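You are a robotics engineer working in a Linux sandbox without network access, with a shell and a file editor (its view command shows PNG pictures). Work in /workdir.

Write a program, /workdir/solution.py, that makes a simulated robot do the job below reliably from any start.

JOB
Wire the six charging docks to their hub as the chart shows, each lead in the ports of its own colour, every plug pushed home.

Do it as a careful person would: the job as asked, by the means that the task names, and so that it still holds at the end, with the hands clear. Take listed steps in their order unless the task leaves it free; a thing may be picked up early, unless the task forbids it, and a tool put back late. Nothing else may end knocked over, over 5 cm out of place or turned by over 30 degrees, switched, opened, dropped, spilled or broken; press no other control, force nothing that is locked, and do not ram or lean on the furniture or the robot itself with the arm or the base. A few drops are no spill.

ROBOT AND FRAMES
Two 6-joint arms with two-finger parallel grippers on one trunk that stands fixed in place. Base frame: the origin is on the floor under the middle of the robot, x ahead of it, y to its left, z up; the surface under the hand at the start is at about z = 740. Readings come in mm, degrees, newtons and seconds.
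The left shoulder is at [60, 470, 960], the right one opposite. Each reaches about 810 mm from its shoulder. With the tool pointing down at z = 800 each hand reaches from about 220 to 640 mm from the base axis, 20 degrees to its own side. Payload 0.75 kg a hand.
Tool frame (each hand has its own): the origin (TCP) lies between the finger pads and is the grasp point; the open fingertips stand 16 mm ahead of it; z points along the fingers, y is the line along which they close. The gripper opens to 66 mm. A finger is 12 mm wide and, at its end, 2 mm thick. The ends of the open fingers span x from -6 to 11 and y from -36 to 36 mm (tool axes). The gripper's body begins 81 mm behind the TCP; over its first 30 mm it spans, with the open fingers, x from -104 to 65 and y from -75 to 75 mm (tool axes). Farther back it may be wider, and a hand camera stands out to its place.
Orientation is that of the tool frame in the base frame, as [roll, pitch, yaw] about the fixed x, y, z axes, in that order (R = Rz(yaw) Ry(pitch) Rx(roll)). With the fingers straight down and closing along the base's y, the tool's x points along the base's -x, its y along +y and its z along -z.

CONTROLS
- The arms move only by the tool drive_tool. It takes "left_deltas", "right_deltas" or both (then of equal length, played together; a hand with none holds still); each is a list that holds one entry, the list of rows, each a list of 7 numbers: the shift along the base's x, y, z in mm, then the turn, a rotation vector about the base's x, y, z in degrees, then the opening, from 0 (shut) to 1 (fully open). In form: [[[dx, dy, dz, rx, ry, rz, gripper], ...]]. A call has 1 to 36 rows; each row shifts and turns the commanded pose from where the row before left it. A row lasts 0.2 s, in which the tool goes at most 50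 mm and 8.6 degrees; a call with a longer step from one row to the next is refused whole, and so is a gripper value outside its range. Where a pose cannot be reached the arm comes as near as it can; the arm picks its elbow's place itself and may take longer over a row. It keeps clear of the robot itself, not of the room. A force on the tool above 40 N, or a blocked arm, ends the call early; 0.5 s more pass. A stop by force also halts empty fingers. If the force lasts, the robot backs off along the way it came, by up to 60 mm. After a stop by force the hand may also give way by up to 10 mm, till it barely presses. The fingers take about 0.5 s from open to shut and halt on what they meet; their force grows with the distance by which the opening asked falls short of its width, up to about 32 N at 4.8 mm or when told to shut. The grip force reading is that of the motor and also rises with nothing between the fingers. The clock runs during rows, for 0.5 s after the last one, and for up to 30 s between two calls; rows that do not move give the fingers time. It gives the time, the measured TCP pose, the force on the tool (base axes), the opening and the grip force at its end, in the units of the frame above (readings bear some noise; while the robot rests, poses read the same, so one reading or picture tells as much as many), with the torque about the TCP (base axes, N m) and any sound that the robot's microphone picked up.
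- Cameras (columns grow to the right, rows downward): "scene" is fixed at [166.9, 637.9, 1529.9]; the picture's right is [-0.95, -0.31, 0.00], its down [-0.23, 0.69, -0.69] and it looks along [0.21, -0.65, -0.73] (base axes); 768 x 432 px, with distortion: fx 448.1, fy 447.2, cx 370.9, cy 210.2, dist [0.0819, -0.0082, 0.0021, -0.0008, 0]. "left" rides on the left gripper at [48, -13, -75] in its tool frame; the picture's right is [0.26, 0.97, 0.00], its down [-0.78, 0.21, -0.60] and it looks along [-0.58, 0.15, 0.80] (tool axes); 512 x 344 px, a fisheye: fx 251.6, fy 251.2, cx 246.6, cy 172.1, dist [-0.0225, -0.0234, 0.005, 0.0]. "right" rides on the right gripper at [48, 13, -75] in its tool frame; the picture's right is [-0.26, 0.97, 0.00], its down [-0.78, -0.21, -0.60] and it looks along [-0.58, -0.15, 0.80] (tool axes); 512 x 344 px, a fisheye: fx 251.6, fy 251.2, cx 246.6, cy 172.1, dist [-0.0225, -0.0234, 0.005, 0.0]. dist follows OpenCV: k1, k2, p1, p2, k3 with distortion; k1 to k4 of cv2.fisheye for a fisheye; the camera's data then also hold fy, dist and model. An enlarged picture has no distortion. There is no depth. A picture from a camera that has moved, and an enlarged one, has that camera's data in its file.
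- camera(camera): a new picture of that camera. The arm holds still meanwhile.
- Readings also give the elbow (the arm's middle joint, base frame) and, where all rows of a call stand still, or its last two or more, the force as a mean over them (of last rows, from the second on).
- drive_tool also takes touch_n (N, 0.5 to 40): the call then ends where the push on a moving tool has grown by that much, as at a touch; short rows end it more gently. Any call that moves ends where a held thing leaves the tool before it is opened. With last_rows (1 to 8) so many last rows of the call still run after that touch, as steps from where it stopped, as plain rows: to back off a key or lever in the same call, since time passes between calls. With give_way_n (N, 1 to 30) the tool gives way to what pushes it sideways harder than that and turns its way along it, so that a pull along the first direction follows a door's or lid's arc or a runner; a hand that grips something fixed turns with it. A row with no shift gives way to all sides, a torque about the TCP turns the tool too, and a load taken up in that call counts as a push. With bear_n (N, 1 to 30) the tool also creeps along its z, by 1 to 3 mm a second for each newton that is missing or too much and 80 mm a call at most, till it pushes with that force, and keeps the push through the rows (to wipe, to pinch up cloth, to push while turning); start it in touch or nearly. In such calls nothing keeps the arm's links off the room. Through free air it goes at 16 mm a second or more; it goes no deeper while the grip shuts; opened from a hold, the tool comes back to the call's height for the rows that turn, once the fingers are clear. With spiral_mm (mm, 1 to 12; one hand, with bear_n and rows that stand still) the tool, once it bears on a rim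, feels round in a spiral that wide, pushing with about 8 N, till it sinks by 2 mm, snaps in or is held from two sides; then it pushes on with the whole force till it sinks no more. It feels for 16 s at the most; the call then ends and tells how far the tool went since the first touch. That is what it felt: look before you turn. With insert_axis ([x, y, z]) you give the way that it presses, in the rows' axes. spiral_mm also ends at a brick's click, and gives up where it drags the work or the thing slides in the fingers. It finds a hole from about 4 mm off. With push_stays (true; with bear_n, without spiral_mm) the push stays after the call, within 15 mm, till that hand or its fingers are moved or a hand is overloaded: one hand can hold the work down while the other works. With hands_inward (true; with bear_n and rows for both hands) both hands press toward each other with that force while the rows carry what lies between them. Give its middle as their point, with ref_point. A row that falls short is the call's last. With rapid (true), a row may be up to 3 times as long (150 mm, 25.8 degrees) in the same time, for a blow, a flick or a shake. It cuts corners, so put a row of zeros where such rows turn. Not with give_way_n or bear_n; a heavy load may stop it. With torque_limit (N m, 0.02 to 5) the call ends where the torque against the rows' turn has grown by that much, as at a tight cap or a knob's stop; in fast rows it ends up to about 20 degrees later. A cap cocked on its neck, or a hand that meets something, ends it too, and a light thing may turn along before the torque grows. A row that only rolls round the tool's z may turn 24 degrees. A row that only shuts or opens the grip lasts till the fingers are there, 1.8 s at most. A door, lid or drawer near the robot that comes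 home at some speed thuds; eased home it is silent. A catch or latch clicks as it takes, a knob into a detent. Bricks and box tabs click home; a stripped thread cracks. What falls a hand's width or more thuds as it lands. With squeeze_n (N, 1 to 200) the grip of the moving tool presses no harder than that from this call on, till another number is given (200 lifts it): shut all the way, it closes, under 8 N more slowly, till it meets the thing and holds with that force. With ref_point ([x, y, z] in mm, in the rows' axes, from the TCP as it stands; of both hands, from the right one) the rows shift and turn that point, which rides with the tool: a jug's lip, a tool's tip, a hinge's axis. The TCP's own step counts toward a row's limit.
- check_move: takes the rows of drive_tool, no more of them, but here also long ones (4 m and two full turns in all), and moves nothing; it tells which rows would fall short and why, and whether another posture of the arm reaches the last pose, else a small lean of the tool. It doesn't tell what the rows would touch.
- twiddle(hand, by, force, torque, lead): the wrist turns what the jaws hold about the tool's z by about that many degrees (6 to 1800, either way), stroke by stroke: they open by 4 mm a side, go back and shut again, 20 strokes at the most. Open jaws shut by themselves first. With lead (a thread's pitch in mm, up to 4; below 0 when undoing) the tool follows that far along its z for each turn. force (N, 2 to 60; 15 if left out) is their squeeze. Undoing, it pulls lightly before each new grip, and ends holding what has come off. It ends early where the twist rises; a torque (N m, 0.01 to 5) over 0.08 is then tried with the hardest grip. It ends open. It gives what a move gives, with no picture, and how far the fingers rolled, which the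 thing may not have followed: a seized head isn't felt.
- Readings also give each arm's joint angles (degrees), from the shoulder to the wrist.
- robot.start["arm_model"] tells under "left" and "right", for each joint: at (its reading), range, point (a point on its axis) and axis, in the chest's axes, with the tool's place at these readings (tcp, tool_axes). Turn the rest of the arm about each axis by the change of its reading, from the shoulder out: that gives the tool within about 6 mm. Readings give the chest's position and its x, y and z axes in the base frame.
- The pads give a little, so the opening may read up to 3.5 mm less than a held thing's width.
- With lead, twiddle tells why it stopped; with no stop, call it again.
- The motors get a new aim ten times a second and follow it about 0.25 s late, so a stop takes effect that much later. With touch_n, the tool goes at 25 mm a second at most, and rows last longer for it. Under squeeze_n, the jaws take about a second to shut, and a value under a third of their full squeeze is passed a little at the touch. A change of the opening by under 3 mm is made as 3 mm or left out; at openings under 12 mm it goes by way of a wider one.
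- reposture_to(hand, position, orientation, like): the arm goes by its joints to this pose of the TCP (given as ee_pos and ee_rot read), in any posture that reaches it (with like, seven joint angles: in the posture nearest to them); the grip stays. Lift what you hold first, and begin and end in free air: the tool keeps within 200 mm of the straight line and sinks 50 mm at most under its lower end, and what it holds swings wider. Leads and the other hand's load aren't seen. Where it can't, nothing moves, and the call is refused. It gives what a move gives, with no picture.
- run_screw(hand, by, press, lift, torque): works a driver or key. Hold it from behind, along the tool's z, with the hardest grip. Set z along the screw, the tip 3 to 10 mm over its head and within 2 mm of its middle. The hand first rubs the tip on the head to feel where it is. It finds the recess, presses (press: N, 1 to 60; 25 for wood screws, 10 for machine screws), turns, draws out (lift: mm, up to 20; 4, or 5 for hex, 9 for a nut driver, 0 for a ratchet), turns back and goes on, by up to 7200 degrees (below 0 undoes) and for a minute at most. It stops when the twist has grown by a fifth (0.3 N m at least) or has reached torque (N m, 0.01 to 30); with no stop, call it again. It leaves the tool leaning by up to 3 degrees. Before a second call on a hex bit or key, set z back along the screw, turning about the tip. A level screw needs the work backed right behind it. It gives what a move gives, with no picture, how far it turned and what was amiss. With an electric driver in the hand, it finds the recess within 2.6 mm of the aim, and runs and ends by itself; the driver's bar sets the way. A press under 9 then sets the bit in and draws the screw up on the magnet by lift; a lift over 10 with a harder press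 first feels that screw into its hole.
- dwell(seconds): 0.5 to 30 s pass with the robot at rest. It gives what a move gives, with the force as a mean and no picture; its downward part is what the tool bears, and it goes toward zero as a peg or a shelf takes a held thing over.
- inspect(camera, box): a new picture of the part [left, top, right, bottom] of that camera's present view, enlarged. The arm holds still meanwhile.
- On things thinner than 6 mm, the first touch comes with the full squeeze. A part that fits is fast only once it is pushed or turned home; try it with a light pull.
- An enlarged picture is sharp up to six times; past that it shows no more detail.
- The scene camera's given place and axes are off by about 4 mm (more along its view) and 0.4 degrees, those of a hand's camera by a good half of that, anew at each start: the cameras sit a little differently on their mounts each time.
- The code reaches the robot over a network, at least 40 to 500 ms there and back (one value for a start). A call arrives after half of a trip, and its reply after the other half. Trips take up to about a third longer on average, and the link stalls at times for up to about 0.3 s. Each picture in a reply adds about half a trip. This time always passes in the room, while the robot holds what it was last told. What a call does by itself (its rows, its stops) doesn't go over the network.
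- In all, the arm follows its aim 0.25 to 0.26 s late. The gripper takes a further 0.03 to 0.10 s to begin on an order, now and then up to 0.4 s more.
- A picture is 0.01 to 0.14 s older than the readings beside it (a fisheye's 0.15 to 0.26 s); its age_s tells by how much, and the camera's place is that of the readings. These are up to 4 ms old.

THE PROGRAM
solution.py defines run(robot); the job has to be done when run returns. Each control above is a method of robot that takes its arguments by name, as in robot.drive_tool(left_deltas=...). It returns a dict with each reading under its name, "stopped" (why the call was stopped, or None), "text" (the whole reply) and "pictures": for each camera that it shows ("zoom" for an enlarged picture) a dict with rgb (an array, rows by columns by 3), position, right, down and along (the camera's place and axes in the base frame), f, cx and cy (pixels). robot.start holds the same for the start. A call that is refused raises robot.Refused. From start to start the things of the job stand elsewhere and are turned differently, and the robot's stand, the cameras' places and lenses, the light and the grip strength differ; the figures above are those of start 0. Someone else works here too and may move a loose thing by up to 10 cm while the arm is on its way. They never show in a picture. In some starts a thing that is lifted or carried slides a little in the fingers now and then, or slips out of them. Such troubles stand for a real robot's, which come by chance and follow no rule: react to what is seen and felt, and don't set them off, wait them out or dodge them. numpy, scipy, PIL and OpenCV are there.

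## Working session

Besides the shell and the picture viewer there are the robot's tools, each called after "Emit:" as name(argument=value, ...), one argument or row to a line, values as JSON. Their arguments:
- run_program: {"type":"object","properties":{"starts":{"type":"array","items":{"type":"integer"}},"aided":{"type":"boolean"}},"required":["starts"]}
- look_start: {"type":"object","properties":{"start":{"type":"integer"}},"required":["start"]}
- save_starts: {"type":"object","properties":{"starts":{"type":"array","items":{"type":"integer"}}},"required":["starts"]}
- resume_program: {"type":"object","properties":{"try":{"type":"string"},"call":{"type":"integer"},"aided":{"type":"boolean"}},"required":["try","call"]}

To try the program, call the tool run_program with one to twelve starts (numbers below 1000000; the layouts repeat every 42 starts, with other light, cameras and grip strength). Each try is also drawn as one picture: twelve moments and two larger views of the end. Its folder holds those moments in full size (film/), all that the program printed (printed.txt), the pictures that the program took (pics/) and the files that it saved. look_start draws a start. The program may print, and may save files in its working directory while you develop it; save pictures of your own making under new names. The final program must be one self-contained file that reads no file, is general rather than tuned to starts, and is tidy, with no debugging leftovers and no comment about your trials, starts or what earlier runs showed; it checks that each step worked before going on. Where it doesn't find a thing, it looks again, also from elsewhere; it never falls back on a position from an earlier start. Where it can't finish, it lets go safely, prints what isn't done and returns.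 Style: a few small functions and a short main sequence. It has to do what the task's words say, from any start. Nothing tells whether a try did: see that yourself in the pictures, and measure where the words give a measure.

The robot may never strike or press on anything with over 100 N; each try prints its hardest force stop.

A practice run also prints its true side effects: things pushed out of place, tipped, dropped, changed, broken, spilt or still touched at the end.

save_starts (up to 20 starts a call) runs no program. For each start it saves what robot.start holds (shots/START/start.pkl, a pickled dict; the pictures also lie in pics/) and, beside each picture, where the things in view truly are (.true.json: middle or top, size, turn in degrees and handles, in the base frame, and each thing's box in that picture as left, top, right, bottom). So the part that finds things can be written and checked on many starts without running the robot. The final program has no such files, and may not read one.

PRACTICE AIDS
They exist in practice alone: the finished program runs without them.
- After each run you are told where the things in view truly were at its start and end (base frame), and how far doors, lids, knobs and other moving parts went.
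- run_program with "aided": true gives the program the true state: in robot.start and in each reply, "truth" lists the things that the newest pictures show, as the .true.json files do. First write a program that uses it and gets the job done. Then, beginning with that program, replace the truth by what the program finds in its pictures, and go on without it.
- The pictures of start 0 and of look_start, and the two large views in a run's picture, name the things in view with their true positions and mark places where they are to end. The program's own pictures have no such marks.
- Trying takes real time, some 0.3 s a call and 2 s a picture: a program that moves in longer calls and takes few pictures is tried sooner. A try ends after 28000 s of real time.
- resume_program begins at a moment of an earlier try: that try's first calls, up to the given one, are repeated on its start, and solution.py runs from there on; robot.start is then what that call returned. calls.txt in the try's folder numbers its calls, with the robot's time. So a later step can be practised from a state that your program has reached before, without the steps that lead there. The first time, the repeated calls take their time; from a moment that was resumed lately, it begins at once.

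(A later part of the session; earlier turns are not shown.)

```bash
cd /workdir && cat parts/30*.py parts/35*.py parts/40*.py dbg.py build.sh
```

```text
# ---------------------------------------------------------------- the things (mm)
# Frames have x into the port and z up; a port's origin is on its face, a plug's in the middle of its body.

TABLE, PORT_HEIGHT, PITCH = 740.0, 30.0, 36.0
NOSE, PLUG_HEIGHT = 15.0, 12.0
SEAT = pose([-NOSE, 0, 0])
PLUG_WIDTH = {"flat": 17.0, "round": 13.0}
ROUNDING = {"flat": 2.0, "round": 4.0}


def plate(width, height, radius, centre=(0, 0, 0)):
    """Rim of a rounded rectangle across x."""
    a = np.radians(np.arange(3.75, 360, 7.5))
    ring = np.c_[0 * a, np.cos(a), np.sin(a)]
    return centre + ring * radius + np.sign(ring) * [0, width / 2 - radius, height / 2 - radius]


def plug_shapes(colour, kind):
    width, r = PLUG_WIDTH[kind], ROUNDING[kind]
    body = [plate(width - 2 * (r - s), PLUG_HEIGHT - 2 * (r - s), s, (x, 0, 0))
            for a in np.radians(np.linspace(0, 89, 7)) for s, d in [(r * np.cos(a), r - r * np.sin(a))]
            for x in (NOSE - d, d - NOSE)]
    sleeve = [plate(8.4, 8.4, 4.2, (-NOSE, 0, 0)), plate(5.6, 5.6, 2.8, (-NOSE - 10, 0, 0))]
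    return [(colour, np.concatenate(body), 1), (colour, np.concatenate(sleeve), 1)]


def port_shapes(colour, kind, y=0.0):
    """The patch round a port, the mark on top of its housing, and the port's own rim."""
    if kind == "flat":
        patch, mark, hole = plate(28.2, 30.2, 2), plate(28.3, 25.2, 2)[:, ::-1] + [17.9, 0, 26.4], plate(13.7, 6, 0.1)
    else:
        patch, mark, hole = plate(24, 24, 12), plate(56, 12.1, 2)[:, ::-1] + [10.7, 0, 16.15], plate(7.2, 7.2, 3.6)
    return [(colour, patch + [0, y, 0], 1), (colour, mark + [0, y, 0], 1), (colour, hole + [0, y, 0], -1)]


HUB_Y = {colour: (2.5 - i) * PITCH for i, colour in enumerate(COLOURS)}
HUB = [shape for colour, y in HUB_Y.items() for shape in port_shapes(colour, "flat", y)[:2]]


# ---------------------------------------------------------------- getting about

STAND_EDGE, STAND_TOP = 176.0, 910.0
STATION = [(0.0, 26.0), (62.0, 175.0)]  # front and top of the housings and of the devices, in the hub's frame
STATION_END = 385.0


def hand(position, yaw=0.0, tilt=0.0):
    """Tool pose with the fingers down, tilted to point ahead, and the camera behind them."""
    return pose(position, euler("ZY", [yaw, -tilt]) @ np.diag([-1.0, 1, -1]))


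def finger(opening, side):
    """Corners of one finger in the tool's frame, from its tip up."""
    levels = ((16, -6, 6, 2), (-35, -25, 14, 22), (-60, -35, 24, 29))
    return np.array([[(x, side * (opening / 2 + y), z) for x in ends for y in (0, thick)] for z, *ends, thick in levels])


def hand_points(opening):
    """Points on the outside of the gripper, in the tool's frame."""
    body = np.array([(-35, 76, -80), (15, 76, -80), (-35, 76, -110), (-116, 30, -118), (-97, 30, -92),
                     (62, 22, -85), (52, 22, -72), (35, 35, -150), (-35, 35, -150), (35, 35, -200)])
    fingers = [np.linspace(*finger(opening, side)[:2], 6).reshape(-1, 3) for side in (1, -1)]
    return np.r_[body, body * [1, -1, 1], *fingers, finger(opening, 1)[2], finger(opening, -1)[2]]


class Bench:
    """The two arms and what is known of the workplace."""

    def __init__(self, robot):
        self.arms = [Arm(robot, side) for side in ("left", "right")]
        self.hub = pose([420, -60, TABLE + PORT_HEIGHT])
        self.ports, self.last_seen = {}, {}    # by (colour, kind) of plug
        self.tries, self.pushed = [], []       # where plugs were reached for; which were pushed at their ports
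        self.latched, self.home = set(), {}    # which were heard to snap in; the gaps of those seen home
        self.at_work, self.overview = None, None

    def clear(self, arm, q, opening, margin=3.0, plugs=()):
        """Whether the gripper is clear of the station, the table, the robot's stand and these seated plugs."""
        local = hand_points(opening)
        points, body = carry(arm.forward(q), local), local[:, 2] < -50
        x, y, z = carry(inv(self.hub), points).T
        station = any(((abs(y) < STATION_END + margin) & (x > front - margin) & (z < top + margin)).any()
                      for front, top in STATION)
        for key in plugs:
            station |= (abs(carry(inv(self.ports[key]), points) + [22, 0, 10]) < [26, 14, 20]).all(axis=1).any()
        x, _, z = np.minimum(carry(arm.command(q), local), points + 6).T
        stand = ((x < STAND_EDGE + 14 * body) & (z < STAND_TOP)).any()
        return not station and not stand and points[body, 2].min() > TABLE + 14

    def posture(self, arm, poses, opening, wrist=10.0, plugs=()):
        """Joint angles at the first pose from which the arm can go straight on to the others, or None."""
        for first in sorted(arm.postures(poses[0]), key=lambda q: abs(q[3]) + 40 * (q[4] < 0)):
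            qs = [arm.solve(T, first) for T in poses]
            if all((q > arm.limits[0]).all() and (q < arm.limits[1]).all() and 16 < q[2] - arm.zero[2] < 166
                   and wrist <= q[4] * np.sign(first[4]) < 110 and abs(q - first).max() < 50
                   and self.clear(arm, q, opening, plugs=plugs) for q in qs):
                return first
        return None

    def swing(self, arm, q):
        """Swing to a posture, by way of a higher one if the direct way isn't clear."""
        start = arm.joints()
        middle, width = (start + q) / 2, max(arm.opening, 20)
        lowest = min(arm.tool()[2, 3], arm.forward(q)[2, 3], TABLE + 70) - 5
        for lift in (0, 40, 80, 130, 200):
            via = arm.solve(shifted(arm.forward(middle), [np.clip(330 - arm.forward(middle)[0, 3], -lift / 3, lift / 3), 0, lift]), middle)
            way = np.r_[np.linspace(start, via, 10)[2:], np.linspace(via, q, 10)[1:-2]]
            if all(self.clear(arm, p, width, 10) and arm.forward(p)[2, 3] > lowest for p in way):
                break
        log("swing", arm.side, lift, q)  # DBG
        if lift:
            arm.swing(via)
        arm.swing(q)

    def travel(self, arm, q):
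        """Take this arm to a posture, with the other one out of its way."""
        if self.at_work not in (None, arm):
            self.park(self.at_work)
        self.at_work = arm
        self.swing(arm, q)

    def park(self, arm):
        self.swing(arm, self.posture(arm, [hand([320, 480 * arm.sign, 1020], 0, -10)], MAX_OPENING))
        self.at_work = None

    def visit(self, poses, arms=None):
        """Take an open hand to the first of the poses that an arm can reach; gives that arm, or None."""
        for T in poses:
            for arm in arms or sorted(self.arms, key=lambda arm: -arm.sign * T[1, 3] - 60 * (arm is self.at_work)):
                q = self.posture(arm, [T], MAX_OPENING, 0)
                if q is not None:
                    self.travel(arm, q)
                    if arm.opening < MAX_OPENING:
                        arm.grip(MAX_OPENING)
                    return arm
        return None


# ---------------------------------------------------------------- finding things


def find_hub(bench, arm):
    """A picture from high up that shows the hub, and the hub's pose in the camera's frame."""
    for y, tilt in ((80, 35), (200, 30), (0, 35), (80, 20)):
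        if bench.visit([hand([310, y * arm.sign, 1000], 0, tilt)], [arm]):
            view = arm.look()
            starts = [inv(view.pose) @ pose([520, 0, TABLE + PORT_HEIGHT + z], turn([0, 0, yaw]))
                      for yaw in range(-12, 13, 4) for z in (-15, 15)]
            _, T = max((search(view, HUB, T, grid(7, 160, 300, 0), 4) for T in starts), key=lambda r: r[0])
            T, match = fit(view, HUB, T, [20, 20, 20, 5, 5, 5], (6, 4, 3, 2, 1, 1))
            if match.mean() > 0.45:
                return view, T
    raise Lost("the hub was not found")


def adjust(sights, hub):
    """Find the arms' joint errors, their cameras' mounts and the hub's pose that explain all sights of the hub."""
    arms = list(sights)

    def unpack(x):
        return pose([*x[:2], TABLE + PORT_HEIGHT], turn([0, 0, x[2]])), zip(arms, x[3:].reshape(-1, 2, 6))

    def misses(x):
        (hub, parts), out = unpack(x), []
        for arm, (error, mount) in parts:
            out += [error / [1, 1, 1, 4, 4, 4], mount / [1.5, 1.5, 1.5, 0.3, 0.3, 0.3]]
            for q, T in sights[arm]:
                seen = arm.forward(q + error) @ nudged(arm.read_mount, mount) @ T
                out.append(step_between(hub, seen) / [1, 1, 1, 0.4, 0.4, 0.4])
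        return np.concatenate(out)

    found = least_squares(misses, np.r_[hub[:2, 3], np.zeros(1 + 12 * len(arms))], loss="soft_l1", f_scale=2, max_nfev=30)
    hub, parts = unpack(found.x)
    for arm, (error, mount) in parts:
        arm.error, arm.mount = error, nudged(arm.read_mount, mount)
    log("adjust", found.x, np.sqrt(np.mean(found.fun ** 2)))  # DBG
    return hub


def calibrate(bench):
    """Look at the hub with both hands from several sides, to place it and to correct the arms' readings."""
    sights = {}
    for arm in bench.arms:
        view, T = find_hub(bench, arm)
        sights[arm] = [(view.joints, T)]
        bench.hub = adjust(sights, view.pose @ T)
        for x, y, z, yaw, tilt in ((-130, 0, 130, 0, 40), (-110, 70, 70, -25, 25), (-110, -50, 70, 25, 25),
                                   (-100, 0, 65, 0, 25), (-60, 0, 150, 0, 10)):
            spot = bench.hub @ hand([x, y * arm.sign, z], yaw * arm.sign, tilt)
            if bench.visit([shifted(spot, [-k, k * arm.sign, 0]) for k in range(0, 150, 15)], [arm]):
                view = arm.look(bench.hub[:3, 3], 230)
                _, T = search(view, HUB, inv(view.pose) @ bench.hub, grid(3, 15, 15, 9), 3)
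                T, match = fit(view, HUB, T, [10, 10, 10, 3, 3, 3], (4, 2, 1, 0.5, 0.5))
                if match.mean() > 0.3:
                    sights[arm].append((view.joints, T))
                    bench.hub = adjust(sights, bench.hub)
    bench.ports.update({(colour, "flat"): bench.hub @ pose([0, y, 0]) for colour, y in HUB_Y.items()})


def find_docks(bench):
    """Find each dock's port by its coloured marks, on either side of the hub."""
    for y in (-250, 250, -190, 190, -330, 330):
        missing = [colour for colour in COLOURS if (colour, "round") not in bench.ports]
        arm = missing and bench.visit([bench.hub @ hand([-120, y, 150], 0, 35)])
        if not arm:
            continue
        wide = arm.look()
        for colour in missing:
            shapes, row = port_shapes(colour, "round"), bench.hub @ pose([0, 290 * np.sign(y), 0])
            score, T = search(wide, shapes[:2], inv(wide.pose) @ row, grid(3, 30, 160, 6), 2.5)
            if score > 0.5:
                view = arm.look(carry(wide.pose, T[:3, 3]), 100)
                T, match = fit(view, shapes, inv(view.pose) @ wide.pose @ T, [5, 5, 5, 1, 1, 2], (4, 2, 1, 0.5, 0.5))
                log("dock", colour, round(score, 2), step_between(bench.hub, view.pose @ T)[:3], match)  # DBG
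                if match[0] > 0.6:
                    bench.ports[colour, "round"] = pose((view.pose @ T)[:3, 3], bench.hub[:3, :3])


def on_table(view, mask, x, y):
    """The values of a picture's mask at these places on the table."""
    places = np.dstack([x, y, np.full_like(x, TABLE + PLUG_HEIGHT / 2)])
    return sample(mask, view.pixels(carry(inv(view.pose), places)))


def other_leads(view, colour):
    return sum(view.mask(other) for other in COLOURS if other != colour)


def clutter(view, mask, plug, xs, ys):
    """How much of an area, given in a plug's frame, a mask takes up."""
    x, y, _ = carry(plug, np.dstack(np.meshgrid(xs, ys, [0]))).T
    return on_table(view, mask, x, y).mean()


def at_height(view, point, z):
    """The point at height z on the line of sight through this one."""
    eye = view.pose[:3, 3]
    return eye + (point - eye) * (z - eye[2]) / (point[2] - eye[2])


def blots(bench, colour):
    """Places on the free table where the overview shows this colour thicker than a cord."""
    view, (x, y) = bench.overview, np.meshgrid(np.arange(150, 780, 1.5), np.arange(-850, 850, 1.5))
    own, others = [(on_table(view, mask, x, y) > 0.5).astype(np.uint8)
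                   for mask in (view.mask(colour), other_leads(view, colour))]
    own |= others & cv2.morphologyEx(own, cv2.MORPH_CLOSE, np.ones((5, 5)))
    count, _, stats, middles = cv2.connectedComponentsWithStats(
        (cv2.distanceTransform(own, cv2.DIST_L2, 5) > 3).astype(np.uint8))
    places = [np.r_[middles[i] * 1.5 + [150, -850], TABLE + PLUG_HEIGHT / 2]
              for i in range(1, count) if 3 < stats[i, cv2.CC_STAT_AREA] < 600]
    return [p for p in places for x, y, _ in [carry(inv(bench.hub), p)] if x < (-5 if abs(y) < STATION_END else 150)]


def free_outline(view, T, points, owner):
    """The parts of a plug's outline where body, sleeve and cord don't run into each other."""
    pixels, margin = view.pixels(carry(T, points)), 0.3 * view.scale(T[:3, 3])
    body = np.r_[points[owner == 0], plate(8, 8, 4, (-NOSE, 0, 0))]
    tail = np.r_[points[owner == 1], plate(4, 4, 2, (-NOSE - 13, 0, 0))]
    end = (points[:, 0] < -NOSE - 9.9) & (abs(points[:, 1]) < 1.8)
    return ~np.where(owner == 0, covered(view, carry(T, tail), pixels, margin),
                     covered(view, carry(T, body), pixels, margin) | end)


def likeness(view, shapes, T):
    """How well a plug's colour ends at its outline, where no other lead lies over it."""
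    colour = shapes[0][0]
    (body, body_out), (sleeve, sleeve_out) = [outline(view, T, points) for _, points, _ in shapes]
    points, owner = np.r_[body, sleeve], np.repeat([0, 1], [len(body), len(sleeve)])
    pixels = view.pixels(carry(T, points))[None]
    out = np.r_[body_out, sleeve_out] * max(0.9 * view.scale(T[:3, 3]), 2)
    ends = (sample(view.mask(colour), pixels - out) - sample(view.mask(colour), pixels + out))[0]
    free = free_outline(view, T, points, owner) * (1 + owner)
    bare = free * (sample(other_leads(view, colour), pixels - out)[0] < 0.3)
    return (ends * bare).sum() / max(bare.sum(), 0.7 * free.sum())


def refit_lying(view, colour, kind, plug, reach):
    """Match and pose of a plug that lies within reach mm of this pose."""
    shapes = plug_shapes(colour, kind)
    _, T = search(view, shapes, inv(view.pose) @ plug, grid(2, reach, reach, 0) @ plug[:3, :3], 1.5)
    T, _ = fit(view, shapes, T, [3, 3, 3, 12, 5, 5], (3, 2, 1, 1, 0.5), free_outline)
    return likeness(view, shapes, T), view.pose @ T


def fit_lying(view, colour, kinds, middle):
    """Match, kind and pose of a plug that lies on the table about here."""
    results = []
    for kind, roll in [("round", 0), *[("flat", roll) for roll in (0, 30, -30, 90)]]:
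        if kind in kinds and not (roll and max(r[0] for r in results) > 0.85):
            shapes, shifts = plug_shapes(colour, kind), grid(2, 12, 12, 0) @ turn([roll, 0, 0])
            starts = [pose(middle + [0, 0, 2.5 * bool(roll)], euler("ZX", [yaw, roll])) for yaw in range(0, 360, 12)]
            _, T = max((search(view, shapes, inv(view.pose) @ T, shifts, 1.5) for T in starts), key=lambda r: r[0])
            for half_turn in (np.eye(4), pose(rotation=euler("XZX", [-roll, 180, roll]))):
                match, plug = refit_lying(view, colour, kind, view.pose @ T @ half_turn, 8)
                results.append((match - 0.1 * bool(roll), kind, plug))
    best = max(results, key=lambda r: r[0])
    log("lying", colour, best[1], np.array([m for m, k, _ in results]), best[2][:3, 3], rpy(best[2]))  # DBG
    return best


def look_down(bench, spot, height=270.0):
    """Take an overview of the table from as nearly above this spot as a hand can get."""
    shifts = sorted(((back, aside) for back in (-30, 20, 80, 150, 220, 300) for aside in range(-180, 181, 60)),
                    key=lambda s: np.hypot(s[0] - 20, s[1]))
    eyes = [hand([spot[0] - back, spot[1] + aside, TABLE + height], 0, np.degrees(np.arctan2(back, height)) - 18)
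            for back, aside in shifts]
    if bench.visit([eye @ pose([-48, 0, 75]) for eye in eyes]):
        TAG[0] = "wide"  # DBG
        bench.overview = bench.at_work.look()


def examine(bench, colour, kinds, middle):
    """Look closely, from above, at a blot; gives the match, kind and pose of the plug there, and the picture."""
    if norm(middle[:2] - bench.overview.pose[:2, 3] - [20, 0]) > 90:
        look_down(bench, middle)
        middle = min(blots(bench, colour) + [middle], key=lambda m: norm(m - middle) or 40)
    TAG[0] = "blot"  # DBG
    view = bench.at_work.look(middle, 90)
    return *fit_lying(view, colour, kinds, middle), view


def mate_of(key):
    return key[0], "round" if key[1] == "flat" else "flat"


def find_plug(bench, key):
    """Pose of a loose plug and a close picture of it; the table is searched from where it was last seen outward."""
    (colour, kind), port, mate = key, bench.ports[key], mate_of(key)
    guess = bench.last_seen.get(key, carry(port, [-140, 0.3 * (port[1, 3] - bench.hub[1, 3]), 0]))
    taken = carry(bench.ports[mate], [-NOSE, 0, 0]) if mate in bench.pushed else np.zeros(3)
    spots = [(x, y) for y in range(-640, 641, 160) for x in (270, 470)]
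    tried, doubtful = [], []
    for spot in [guess, *sorted(spots, key=lambda s: norm(guess[:2] - s))]:
        look_down(bench, spot)
        found = [m for m in blots(bench, colour) if norm(at_height(bench.overview, m, taken[2]) - taken) > 24]
        for middle in sorted(found, key=lambda m: norm(m - guess)):
            if sum(norm(middle - m) < 25 for m in tried) < 3:
                tried.append(middle)
                match, seen, plug, view = examine(bench, colour, [kind] if mate in bench.home else PLUG_WIDTH, middle)
                if match > 0.45 and abs(plug[2, 3] - TABLE - 8) < 10:
                    bench.last_seen[colour, seen] = plug[:3, 3]
                    if seen == kind:
                        if match > 0.68 or any(norm(plug[:3, 3] - p[:3, 3]) < 5 and plug[:3, 0] @ p[:3, 0] > 0.97
                                               for p in doubtful):
                            return plug, view
                        doubtful.append(plug)
    raise Lost("it was not found")


import pickle, time, glob
np.set_printoptions(precision=2,suppress=True,linewidth=200,legacy='1.25')
LOG=[]; TAG=['']; TXT=[]
def log(*a): TXT.append(f'[{len(LOG)-1}] '+' '.join(str(x) for x in a))
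def keep(a,v): LOG.append(dict(tag=TAG[0],cam=a.side,pic={k:x for k,x in v.picture.items() if k!='rgb'},pose=v.pose,mount=a.mount,tool=a.tool(),q=a.joints(),w=float(a.get('grip_width')),t=a.reading['t']))
def show(a,G=None,t=''): log(t,a.reading['t'],'' if G is None else step_between(G,a.tool())[:3],'F',a.get('ft_force'),'w',a.get('grip_width'),a.reading['stopped'] or '',notes(a.reading) or '')
def save():
    pickle.dump(LOG,open('log.pkl','wb')); open('log.txt','w').write('\n'.join(TXT)+'\n')
    print({k:sum(k in t for t in TXT) for k in ('GRIP','  from','SETBACK','STOPPED','PRESS','lay down','RAKE','REFUSED','snap')})
def notes(r): return [x for x in r['text'].split('\n') if not x.startswith(('stops so far','left_','right_','t:','chest','left joints','right joints'))]
def rpy(T): return Rotation.from_matrix(T[:3,:3]).as_euler('xyz',degrees=True)
def load(run):
    run=glob.glob(f'/workdir/runs/{run}')[0]; L=pickle.load(open(run+'/log.pkl','rb'))
    fs=[f for f in sorted(glob.glob(run+'/pics/*.png'),key=lambda f:int(f.split('/')[-1].split('_')[0])) if '/000_' not in f]
    for e,f in zip(L,fs): e['file']=f
    return L
def getview(e):
    v=View(dict(e['pic'],rgb=cv2.imread(e['file'])[...,::-1])); v.pose=e['pose']; return v
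#!/bin/bash
cd /workdir; cat parts/*.py "$@" > solution.py; python3 -m py_compile solution.py
```

```bash
cd /workdir && cat parts/50*.py
```

```text
# ---------------------------------------------------------------- taking a plug and laying it down

HOVER = 55.0
NEAR_STAND = 240.0
TILTS = (25, 30, 20, 35, 40, 45)
ROLLS = {"flat": (0,), "round": (0, -15, 15, -22, 22)}  # about the port's axis, to keep the wrist bent
HOLDS = (-1, -5, -9, 3, -20, 8, -33)  # places along a plug to take it by; with the first four it can be plugged in


class Grip(NamedTuple):
    """How the hand stands to a lying plug: three angles, the place along it, and the fingertips' height."""
    tilt: float
    lean: float = 0
    twist: float = 0
    along: float = HOLDS[0]
    rise: float = 0

    def tool(self, opening=28.0):
        """The tool's pose in the plug's frame."""
        R = euler("ZX", [self.twist, self.lean]) @ hand((0, 0, 0), 0, self.tilt)[:3, :3]
        tips = np.r_[finger(opening, 1)[0], finger(opening, -1)[0]] - [0, 0, 12]
        return pose([self.along, 0, self.rise - PLUG_HEIGHT / 2 - (tips @ R[2]).min()], R) @ pose([0, 0, -12])


def raised(T, height=HOVER):
    return shifted(T, [0, 0, height])


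def levelled(plug):
    """The frame in which a plug is gripped: level, and half a plug's height above the table."""
    return pose([*plug[:2, 3], TABLE + PLUG_HEIGHT / 2], turn([0, 0, np.degrees(np.arctan2(plug[1, 0], plug[0, 0]))]))


def roll_of(plug):
    """How far a plug is rolled off its broad side."""
    return (np.degrees(np.arctan2(plug[2, 1], plug[2, 2])) + 90) % 180 - 90


def seated(port, roll):
    return port @ SEAT @ pose(rotation=turn([roll, 0, 0]))


def way_in(bench, key, roll, tool):
    """Tool poses for plugging in: beside the port's axis, on it, home, and lifted off."""
    port = bench.ports[key]
    aside = 32 * np.sign(bench.ports.get(mate_of(key), bench.hub)[1, 3] - port[1, 3])
    return [seated(port @ pose(shift), roll) @ tool for shift in ([-55, aside, 18], [-38, 0, 0], [0, 0, 0], [-10, 0, 55])]


def entries(bench, key):
    """Arms, tilts and rolls with which a plug can be put into its port, the best first."""
    def rolls(arm, tilt):
        return (roll for roll in ROLLS[key[1]]
                if bench.posture(arm, way_in(bench, key, roll, Grip(tilt).tool()), 20, 13) is not None)

    found = [(arm, tilt, next(rolls(arm, tilt), None)) for tilt in TILTS for arm in bench.arms]
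    found = [entry for entry in found if entry[2] is not None]
    if not found:
        raise Lost("no hand reaches its port")
    return found


def reach_down(bench, arm, goal, plugs=()):
    """The posture above a tool pose on the table, or None if the arm can't get down there."""
    return bench.posture(arm, [raised(goal), goal], 30, plugs=plugs)


def choose_hold(key, plug, view, tries):
    """The place along a plug with the least beside it, and a height that keeps the fingertips off what is there."""
    sides = np.outer([1, -1], PLUG_WIDTH[key[1]] / 2 + np.arange(-2, 8))
    crowded = np.array([clutter(view, other_leads(view, key[0]), plug, x + np.arange(-9, 10), sides)
                        + clutter(view, view.mask(key[0]), plug, x + np.arange(-9, 10), sides[:, 6:]) / 2 for x in HOLDS])
    worth = 0.006 * np.arange(len(HOLDS)) ** 2 + 0.1 * np.array([tries.count(x) for x in HOLDS])
    best = np.argmin(crowded + worth)
    log("crowded", crowded, HOLDS[best])  # DBG
    return HOLDS[best], 3.5 * (crowded[best] > 0.04 and abs(HOLDS[best]) < NOSE)


def choose_grip(bench, key, plug, view, tries):
    """Arm, posture and grip to take a plug with, and the roll to plug it in at (None if the grip won't do for that).

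    Each earlier try at this place leads to another choice.
    """
    level, roll = levelled(plug), roll_of(plug) * (key[1] == "flat")
    along, rise = choose_hold(key, level, view, tries)
    usual = np.clip((roll + 45) % 90 - 45, -24, 24) * 0.8 * (abs(roll) > 6)
    direct = entries(bench, key) if abs(roll) < 45 and along in HOLDS[:4] else []
    options = [(arm, Grip(tilt, usual + lean, 0, along, rise), turned) for steep in (False, True)
               for leans in ((0,), (6, -6), (12, -12), (17, -17))
               for arm, tilt, turned in direct if (tilt > direct[0][1] + 6) == steep for lean in leans]
    others = [Grip(tilt, lean, twist + back, along, rise) for tilt in (20, 10, 0, 32) for back in (0, 180)
              for lean in (0, 8, -8, 15, -15, 22, -22) for twist in (0, 15, -15, 30, -30)]
    others.sort(key=lambda g: abs(g.tilt - 20) / 4 + abs(g.lean) + abs((g.twist + 90) % 180 - 90) * 0.7 + g.twist / 60)
    options += [(arm, grip, None) for grip in others for arm in bench.arms]
    fits = ((arm, reach_down(bench, arm, level @ grip.tool(), bench.home), grip, turned) for arm, grip, turned in options)
    return next(islice((choice for choice in fits if choice[1] is not None), len(tries), None), None)


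def pick(arm, key, plug, grip):
    """Take a plug off the table from above it; gives its expected pose in the hand camera's frame."""
    side, depth = np.median(arm.pad_sides or [0]), np.median(arm.pad_depths or [0])
    opening = PLUG_WIDTH[key[1]] + (10 if arm.pad_sides else 18) + 12 * abs(np.sin(np.radians(grip.twist)))
    tool, arm.opening = grip.tool(opening) @ pose([0, -side, 0]), 50
    arm.move(raised(levelled(plug) @ tool, 32))
    TAG[0] = "hover"  # DBG
    view = arm.look(plug[:3, 3], 75)
    match, seen = refit_lying(view, *key, plug, 12)
    log("hover", round(match, 2), step_between(plug, seen))  # DBG
    if match < 0.45 or seen[:3, 0] @ plug[:3, 0] < 0.96:
        raise Setback("it doesn't lie as it was seen")
    above = (seen[2, 3] - TABLE - PLUG_HEIGHT / 2) / 2
    seen[:3, 3] = at_height(view, seen[:3, 3], seen[2, 3] - above)
    goal, arm.opening = raised(levelled(seen) @ tool, above), opening
    arm.move(raised(goal, 15), speed=4)
    arm.move(raised(goal, depth - (0 if grip.rise else 1.5 if arm.pad_depths else 4)), speed=5, free=False)
    show(arm, goal, "down")  # DBG
    if abs(grip.lean) < 10 and not grip.rise:
        arm.pad_depths.append(min(arm.tool()[2, 3] - goal[2, 3], depth + 3))
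    arm.grip(0)
    show(arm, goal, "shut")  # DBG
    held = inv(arm.tool()) @ raised(seen, depth)
    if not holds(arm) or arm.get("grip_width") > PLUG_WIDTH[key[1]] + (1 if grip.rise else 4.5):
        arm.grip(opening)
        raise Setback("the fingers missed it or caught something else")
    arm.move(shifted(goal, [0, 0, 12] - 15 * levelled(plug)[:3, 0]), raised(goal), speed=10)
    return inv(arm.mount) @ pose([held[0, 3], side, held[2, 3]], inv(Grip(grip.tilt).tool())[:3, :3])


def holds(arm):
    return arm.opening == 0 and arm.get("grip_width") > 0.9


def lay_down(bench, arm, key, grip, tip=False):
    """Lay the held plug on a bare spot from which it can be plugged in; with tip, so that it falls flat."""
    port, direct, leads = bench.ports[key], entries(bench, key)[:3], other_leads(bench.overview, key[0])
    anchor = bench.ports[mate_of(key)] if mate_of(key) in bench.home else None

    def cost(place):
        crowded = clutter(bench.overview, leads, place, np.arange(-30, 27, 3), np.arange(-22, 23, 3))
        taut = 0 if anchor is None else max(norm(place[:3, 3] - anchor[:3, 3]) - 300, 0)
        return norm(place[:3, 3] - port[:3, 3]) + 2000 * crowded + 40 * abs(place[1, 0]) + 10 * taut

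    places = [port @ pose([ahead, aside, PLUG_HEIGHT / 2 - PORT_HEIGHT], turn([0, 0, yaw]))
              for yaw in (0, 45, -45, 90, -90) for ahead in range(-85, -215, -30) for aside in range(-180, 181, 30)]
    places = sorted((place for place in places if place[0, 3] > NEAR_STAND + 30), key=cost)
    tools = [grip._replace(lean=lean, twist=180 * (grip.twist > 90)).tool(18) for lean in ((40, -40) if tip else (0,))]
    for strict in (True, False):
        for place in places:
            if strict and all(reach_down(bench, a, place @ Grip(t).tool(), bench.home) is None for a, t, _ in direct):
                continue
            for tool in tools:
                q = reach_down(bench, arm, place @ tool, bench.home)
                if q is not None:
                    log("lay down", carry(inv(port), place[:3, 3]), rpy(place), strict, tip)  # DBG
                    bench.travel(arm, q)
                    bench.last_seen[key] = place[:3, 3]
                    return release(arm, place @ tool)
    raise Setback("there is no place to lay it down")


def release(arm, goal):
    """Lower the hand to the goal, let go and rise again."""
    arm.move(raised(goal, np.median(arm.pad_depths or [0]) + 2), speed=8, free=False)
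    arm.grip(30)
    arm.move(raised(goal), speed=10)


def rake(bench, key, plug):
    """With the fingertips, draw a plug that can't be taken where it lies toward the middle of the free table."""
    (x, y, _), way = plug[:3, 3], np.sign((STAND_EDGE + bench.hub[0, 3]) / 2 - plug[0, 3])
    for beyond in (20, 16, 12, 8, 4, 0, -4):
        corner = [x - way * beyond, y, TABLE + 4 + 0.4 * max(12 - beyond, 0)]
        start = hand(corner, 0, -32 * way) @ pose([6 * way, 0, -16])
        end = shifted(start, [way * (60 + beyond), 0, 0])
        for arm in sorted(bench.arms, key=lambda arm: -arm.sign * y):
            q = bench.posture(arm, [raised(end), raised(start, 25), start, end], 14, 0, bench.home)
            if q is not None:
                log("RAKE", key, arm.side, beyond, plug[:3, 3])  # DBG
                bench.travel(arm, q)
                bench.last_seen[key], arm.opening = plug[:3, 3] + [70 * way, 0, 0], 14
                arm.move(raised(start, 25), speed=10)
                arm.move(start, speed=5, free=False)
                show(arm, start, "rake")  # DBG
                return arm.move(end, raised(end), speed=7, free=False)
    raise Setback("no hand can get at it where it lies")


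# ---------------------------------------------------------------- plugging in

OFFSETS = ((0, 0), (0, 0), (0, 1.3), (0, -1.3), (1, 0), (-1, 0))  # mm aside and up, from try to try
PUSHES = ((0, 0), (8, 0), (6, 0), (5, 0), (4, 0), (2, 1.5), (2, -1.5), (2, 1), (2, -1))  # N more, and mm up
FLUSH = 0.8


def between_fingers(view, T, points, owner):
    """The parts of a held plug's outline that the fingers neither hide nor shade."""
    return free_outline(view, T, points, owner) & ~((abs(points[:, 1]) > 4) & (abs(points[:, 0]) < 12))


def measure_held(arm, key, expected):
    """Pose of the held plug in the hand camera's frame."""
    if not holds(arm):
        raise Setback("it is not in the fingers")
    flat, wider = key[1] == "flat", arm.get("grip_width") - PLUG_WIDTH[key[1]] + 1.1
    TAG[0] = "held"  # DBG
    view, shapes = arm.look(carry(arm.tool() @ arm.mount @ expected, [-3, 0, 0]), 60), plug_shapes(*key)
    roll, results = 45 * (wider > 2.5 and not flat), []
    for pitch in (0, -10, 10, -22, 22):
        start, guess = [expected @ pose(rotation=euler("YX", [p, roll])) for p in (pitch, 0)]
        shifts = grid(1, 6, 2 if arm.pad_sides else 6, 3) @ turn([roll, 0, 0])
        T, match = fit(view, shapes, guess, [3, 3, 3, 2 if flat else 10, 8, 1 + roll / 8], seen=between_fingers,
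                       start=search(view, shapes, start, shifts, 1.2)[1])
        results.append((match.mean(), T))
        if match.mean() > 0.85:
            break
    match, T = max(results, key=lambda r: r[0])
    log("held", np.array([m for m, _ in results]), step_between(np.eye(4), inv(expected) @ T), arm.get("grip_width"))  # DBG
    LOG[-1].update(H=T, H0=expected, key=key)  # DBG
    if match < 0.45 or not -1.8 < wider < (1.8 if flat else 5.5):
        raise Setback("it doesn't sit well in the fingers")
    arm.pad_sides.append((arm.mount @ T)[1, 3])
    return T if flat else nudged(T, [0, 0, 0, turn_of(inv(T) @ expected)[0], 0, 0])


def measure_port(view, key, port, seen=None):
    """Match and pose of a port that is expected about here."""
    shapes = port_shapes(*key)
    _, T = search(view, shapes, inv(view.pose) @ port, grid(1, 6, 7, 5), 1.2)
    T, match = fit(view, shapes, T, [4, 4, 4, 0.6, 0.6, 0.6], seen=seen)
    log("port", step_between(port, view.pose @ T)[:3], match)  # DBG
    LOG[-1].update(T=T, key=key)  # DBG
    return np.sort(match)[1:].mean(), pose((view.pose @ T)[:3, 3], port[:3, :3])


def push(bench, arm, key, port, seat):
    """Push the held plug along the port's axis, harder and harder and at last with a wiggle; True once it is in."""
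    axis, up = port[:3, 0], port[:3, 2]

    def depth():
        return (arm.tool()[:3, 3] - seat[:3, 3]) @ axis

    def bear(force, lift=0):
        goal = shifted(seat, axis * np.clip(depth() + 2, -7, 1) + up * lift)
        q = arm.solve(goal, arm.joints())
        way = np.sign(q - arm.solve(shifted(goal, -5 * axis - 4 * lift * up), q))
        step = step_between(arm.aim, arm.command(q + arm.strain(q, port[:3, 3], force * axis), way))
        went = arm.send([stepped(arm.aim, step * min(k / 3, 1)) for k in range(1, 6)])
        log("  push", force, lift, step_between(seat, arm.tool())[:3], arm.get("ft_force"), notes(arm.reading) or "")  # DBG
        return went

    bench.pushed.append(key)
    force, snapped = 0, False
    for more, lift in PUSHES:
        force += more * (norm(arm.get("ft_force")) < 32)
        went = bear(force, lift)
        snapped = "snap" in arm.reading["text"]
        if snapped or not went:
            break
    if snapped and went:
        bench.latched.add(key)
        bear(min(force, 21))
    arm.move(arm.tool(), free=False)
    return snapped or depth() > -4.5


def let_go(arm, key, port):
    arm.grip(PLUG_WIDTH[key[1]] + 11)
    arm.move(shifted(arm.tool(), port[:3, :3] @ [-10, 0, HOVER]), speed=8)


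def insert(bench, arm, key, expected, roll):
    """Put the held plug into its port and let go of it; a miss is drawn back and tried a little aside."""
    port, half = bench.ports[key], PLUG_WIDTH[key[1]] / 2

    def past_fingers(view, T, points, owner):
        _, y, z = (points @ turn([roll, 0, 0])).T
        return (abs(y * arm.sign - 5.5) < half + 5) & (z > -12.5)

    def way(held):
        poses = way_in(bench, key, roll, inv(arm.mount @ held))
        q = bench.posture(arm, poses, 20, 5)
        if q is None:
            raise Setback("the port is out of reach as the plug sits in the fingers")
        return q, *poses[:2]

    bench.travel(arm, way(expected)[0])
    for dy, dz in OFFSETS:
        held = measure_held(arm, key, expected)
        _, aside, ahead = way(held)
        arm.move(ahead, speed=8)
        TAG[0] = "port"  # DBG
        match, seen = measure_port(arm.look(carry(port, [0, 0, 3]), 80), key, port, past_fingers)
        if match > 0.4:
            seat = seated(seen @ pose([0, dy, dz]), roll) @ inv(arm.mount @ held)
            arm.move(shifted(seat, -24 * port[:3, 0]), speed=5)
            arm.move(shifted(seat, -14 * port[:3, 0]), speed=3)
            log("  from", step_between(seat, arm.tool()))  # DBG
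            if push(bench, arm, key, seen, seat):
                return let_go(arm, key, port)
        arm.move(ahead, aside, speed=6)
    raise Setback("it doesn't go in")


def look_at_port(bench, key):
    """Look down on a port; gives its pose and the gap between it and its plug (None if the port is empty)."""
    port, shapes = bench.ports[key], plug_shapes(*key)
    arm, tilt, roll = entries(bench, key)[0]
    bench.visit([way_in(bench, key, roll, Grip(tilt).tool())[3]], [arm])
    TAG[0] = "check"  # DBG
    view = arm.look(carry(port, [-12, 0, 5]), 95)
    match, seen = measure_port(view, key, port)
    port = seen if match > 0.25 else port
    seat = inv(view.pose) @ seated(port, roll)
    score, plug = search(view, shapes, seat @ pose([-3, 0, 0]), grid(0.5, 5, 1.5, 0), 1.0)
    plug, sure = fit(view, shapes, seat, [5, 1, 0.3, 1 if key[1] == "flat" else 15, 1, 3], seen=free_outline, start=plug)
    log("home?", round(score, 2), step_between(np.eye(4), inv(seat) @ plug), sure)  # DBG
    return port, -(inv(seat) @ plug)[0, 3] if score > 0.2 else None


def press_home(bench, key, port, gap):
    """Take hold of a plug that stands off its port, and push it home."""
    arm, tilt, roll = entries(bench, key)[0]
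    seat = seated(port, roll) @ Grip(tilt, along=-3).tool() @ pose([0, -np.median(arm.pad_sides or [0]), 0])
    start, arm.opening = shifted(seat, -gap * port[:3, 0]), PLUG_WIDTH[key[1]] + 11
    arm.move(start @ pose([0, 0, -22]), speed=8)
    arm.move(start, speed=5, free=False)
    arm.grip(0)
    log("PRESS", key, arm.get("grip_width"))  # DBG
    try:
        push(bench, arm, key, port, seat)
    finally:
        let_go(arm, key, port)


# ---------------------------------------------------------------- the job


def fetch(bench, key):
    """Take a loose plug and plug it in, or else bring it to where it can be taken better."""
    plug, view = find_plug(bench, key)
    tries = [along for place, along in bench.tries if norm(place - plug[:3, 3]) < 12]
    awkward = len(tries) % 4 == 3 or (plug[0, 3] < NEAR_STAND and len(tries) < 2)
    choice = None if awkward else choose_grip(bench, key, plug, view, tries)
    bench.tries.append((plug[:3, 3], choice and choice[2].along))
    if choice is None:
        return rake(bench, key, plug)
    arm, q, grip, roll = choice
    log("GRIP", key, arm.side, np.array(grip), roll, arm.reading["t"])  # DBG
    bench.travel(arm, q)
    try:
        held = pick(arm, key, plug, grip)
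        if roll is not None:
            insert(bench, arm, key, held, roll)
    finally:
        if holds(arm):
            lay_down(bench, arm, key, grip, key[1] == "flat" and 9 < arm.get("grip_width") < 13)


def recover(bench):
    """After a setback, set down whatever the working hand still holds, and raise it."""
    arm = bench.at_work
    with suppress(Setback):
        if arm and holds(arm):
            arm.move(raised(arm.tool(), TABLE + 20 - arm.tool()[2, 3]), speed=6, free=False)
    with suppress(Setback):
        if arm and arm.tool()[2, 3] < TABLE + HOVER:
            arm.grip(max(arm.opening, 24))
            arm.move(raised(arm.tool(), TABLE + HOVER + 15 - arm.tool()[2, 3]), speed=10)


def connect(bench, key):
    """Bring one plug home from wherever it is, and see that it is.

    A plug is home if it lies flush, or if it has snapped in and a further push doesn't move it.
    """
    allowed = max(bench.home.pop(key, 0) + 0.6, FLUSH)
    for _ in range(12):
        try:
            port, gap = look_at_port(bench, key) if key in bench.pushed else (None, None)
            if gap is None:
                bench.latched.discard(key)
                allowed = FLUSH
                fetch(bench, key)
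            elif gap > (allowed if key in bench.latched else 0.3):
                press_home(bench, key, port, gap)
                allowed = 2.0
            else:
                bench.home[key] = gap
                return
        except Setback as setback:
            log("SETBACK", setback)  # DBG
            recover(bench)
            if isinstance(setback, Lost):
                return


def nearest_first(bench):
    """The leads' colours, those next to the ports first, so that no cord is drawn over a loose plug."""
    for colour in COLOURS:
        with suppress(Setback):
            find_plug(bench, (colour, "flat"))
    return sorted(COLOURS, key=lambda colour: -bench.last_seen.get((colour, "flat"), [0])[0])


def run(robot):
    bench = Bench(robot)
    try:
        for arm in bench.arms:
            bench.park(arm)
        calibrate(bench)
        find_docks(bench)
        LOG[0].update(hub=bench.hub, ports=bench.ports)  # DBG
        keys = [(colour, kind) for colour in nearest_first(bench) for kind in PLUG_WIDTH if (colour, kind) in bench.ports]
        for _ in range(4):
            pushes = len(bench.pushed)
            for key in keys:
                connect(bench, key)
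                log("RESULT", key, key in bench.home)  # DBG
            log("PASS")  # DBG
            if len(bench.pushed) == pushes:
                break
            keys.sort(key=lambda key: (key in bench.home, bench.ports[key][1, 3]))
        bench.park(bench.at_work)
    except Setback as setback:
        print("Stopped:", setback)
        recover(bench)
    finally:  # DBG
        save()  # DBG
    missing = [f"{colour} {kind}" for colour in COLOURS for kind in PLUG_WIDTH if (colour, kind) not in bench.home]
    print("Not plugged in: " + ", ".join(missing) if missing else "All twelve plugs are home.")
```

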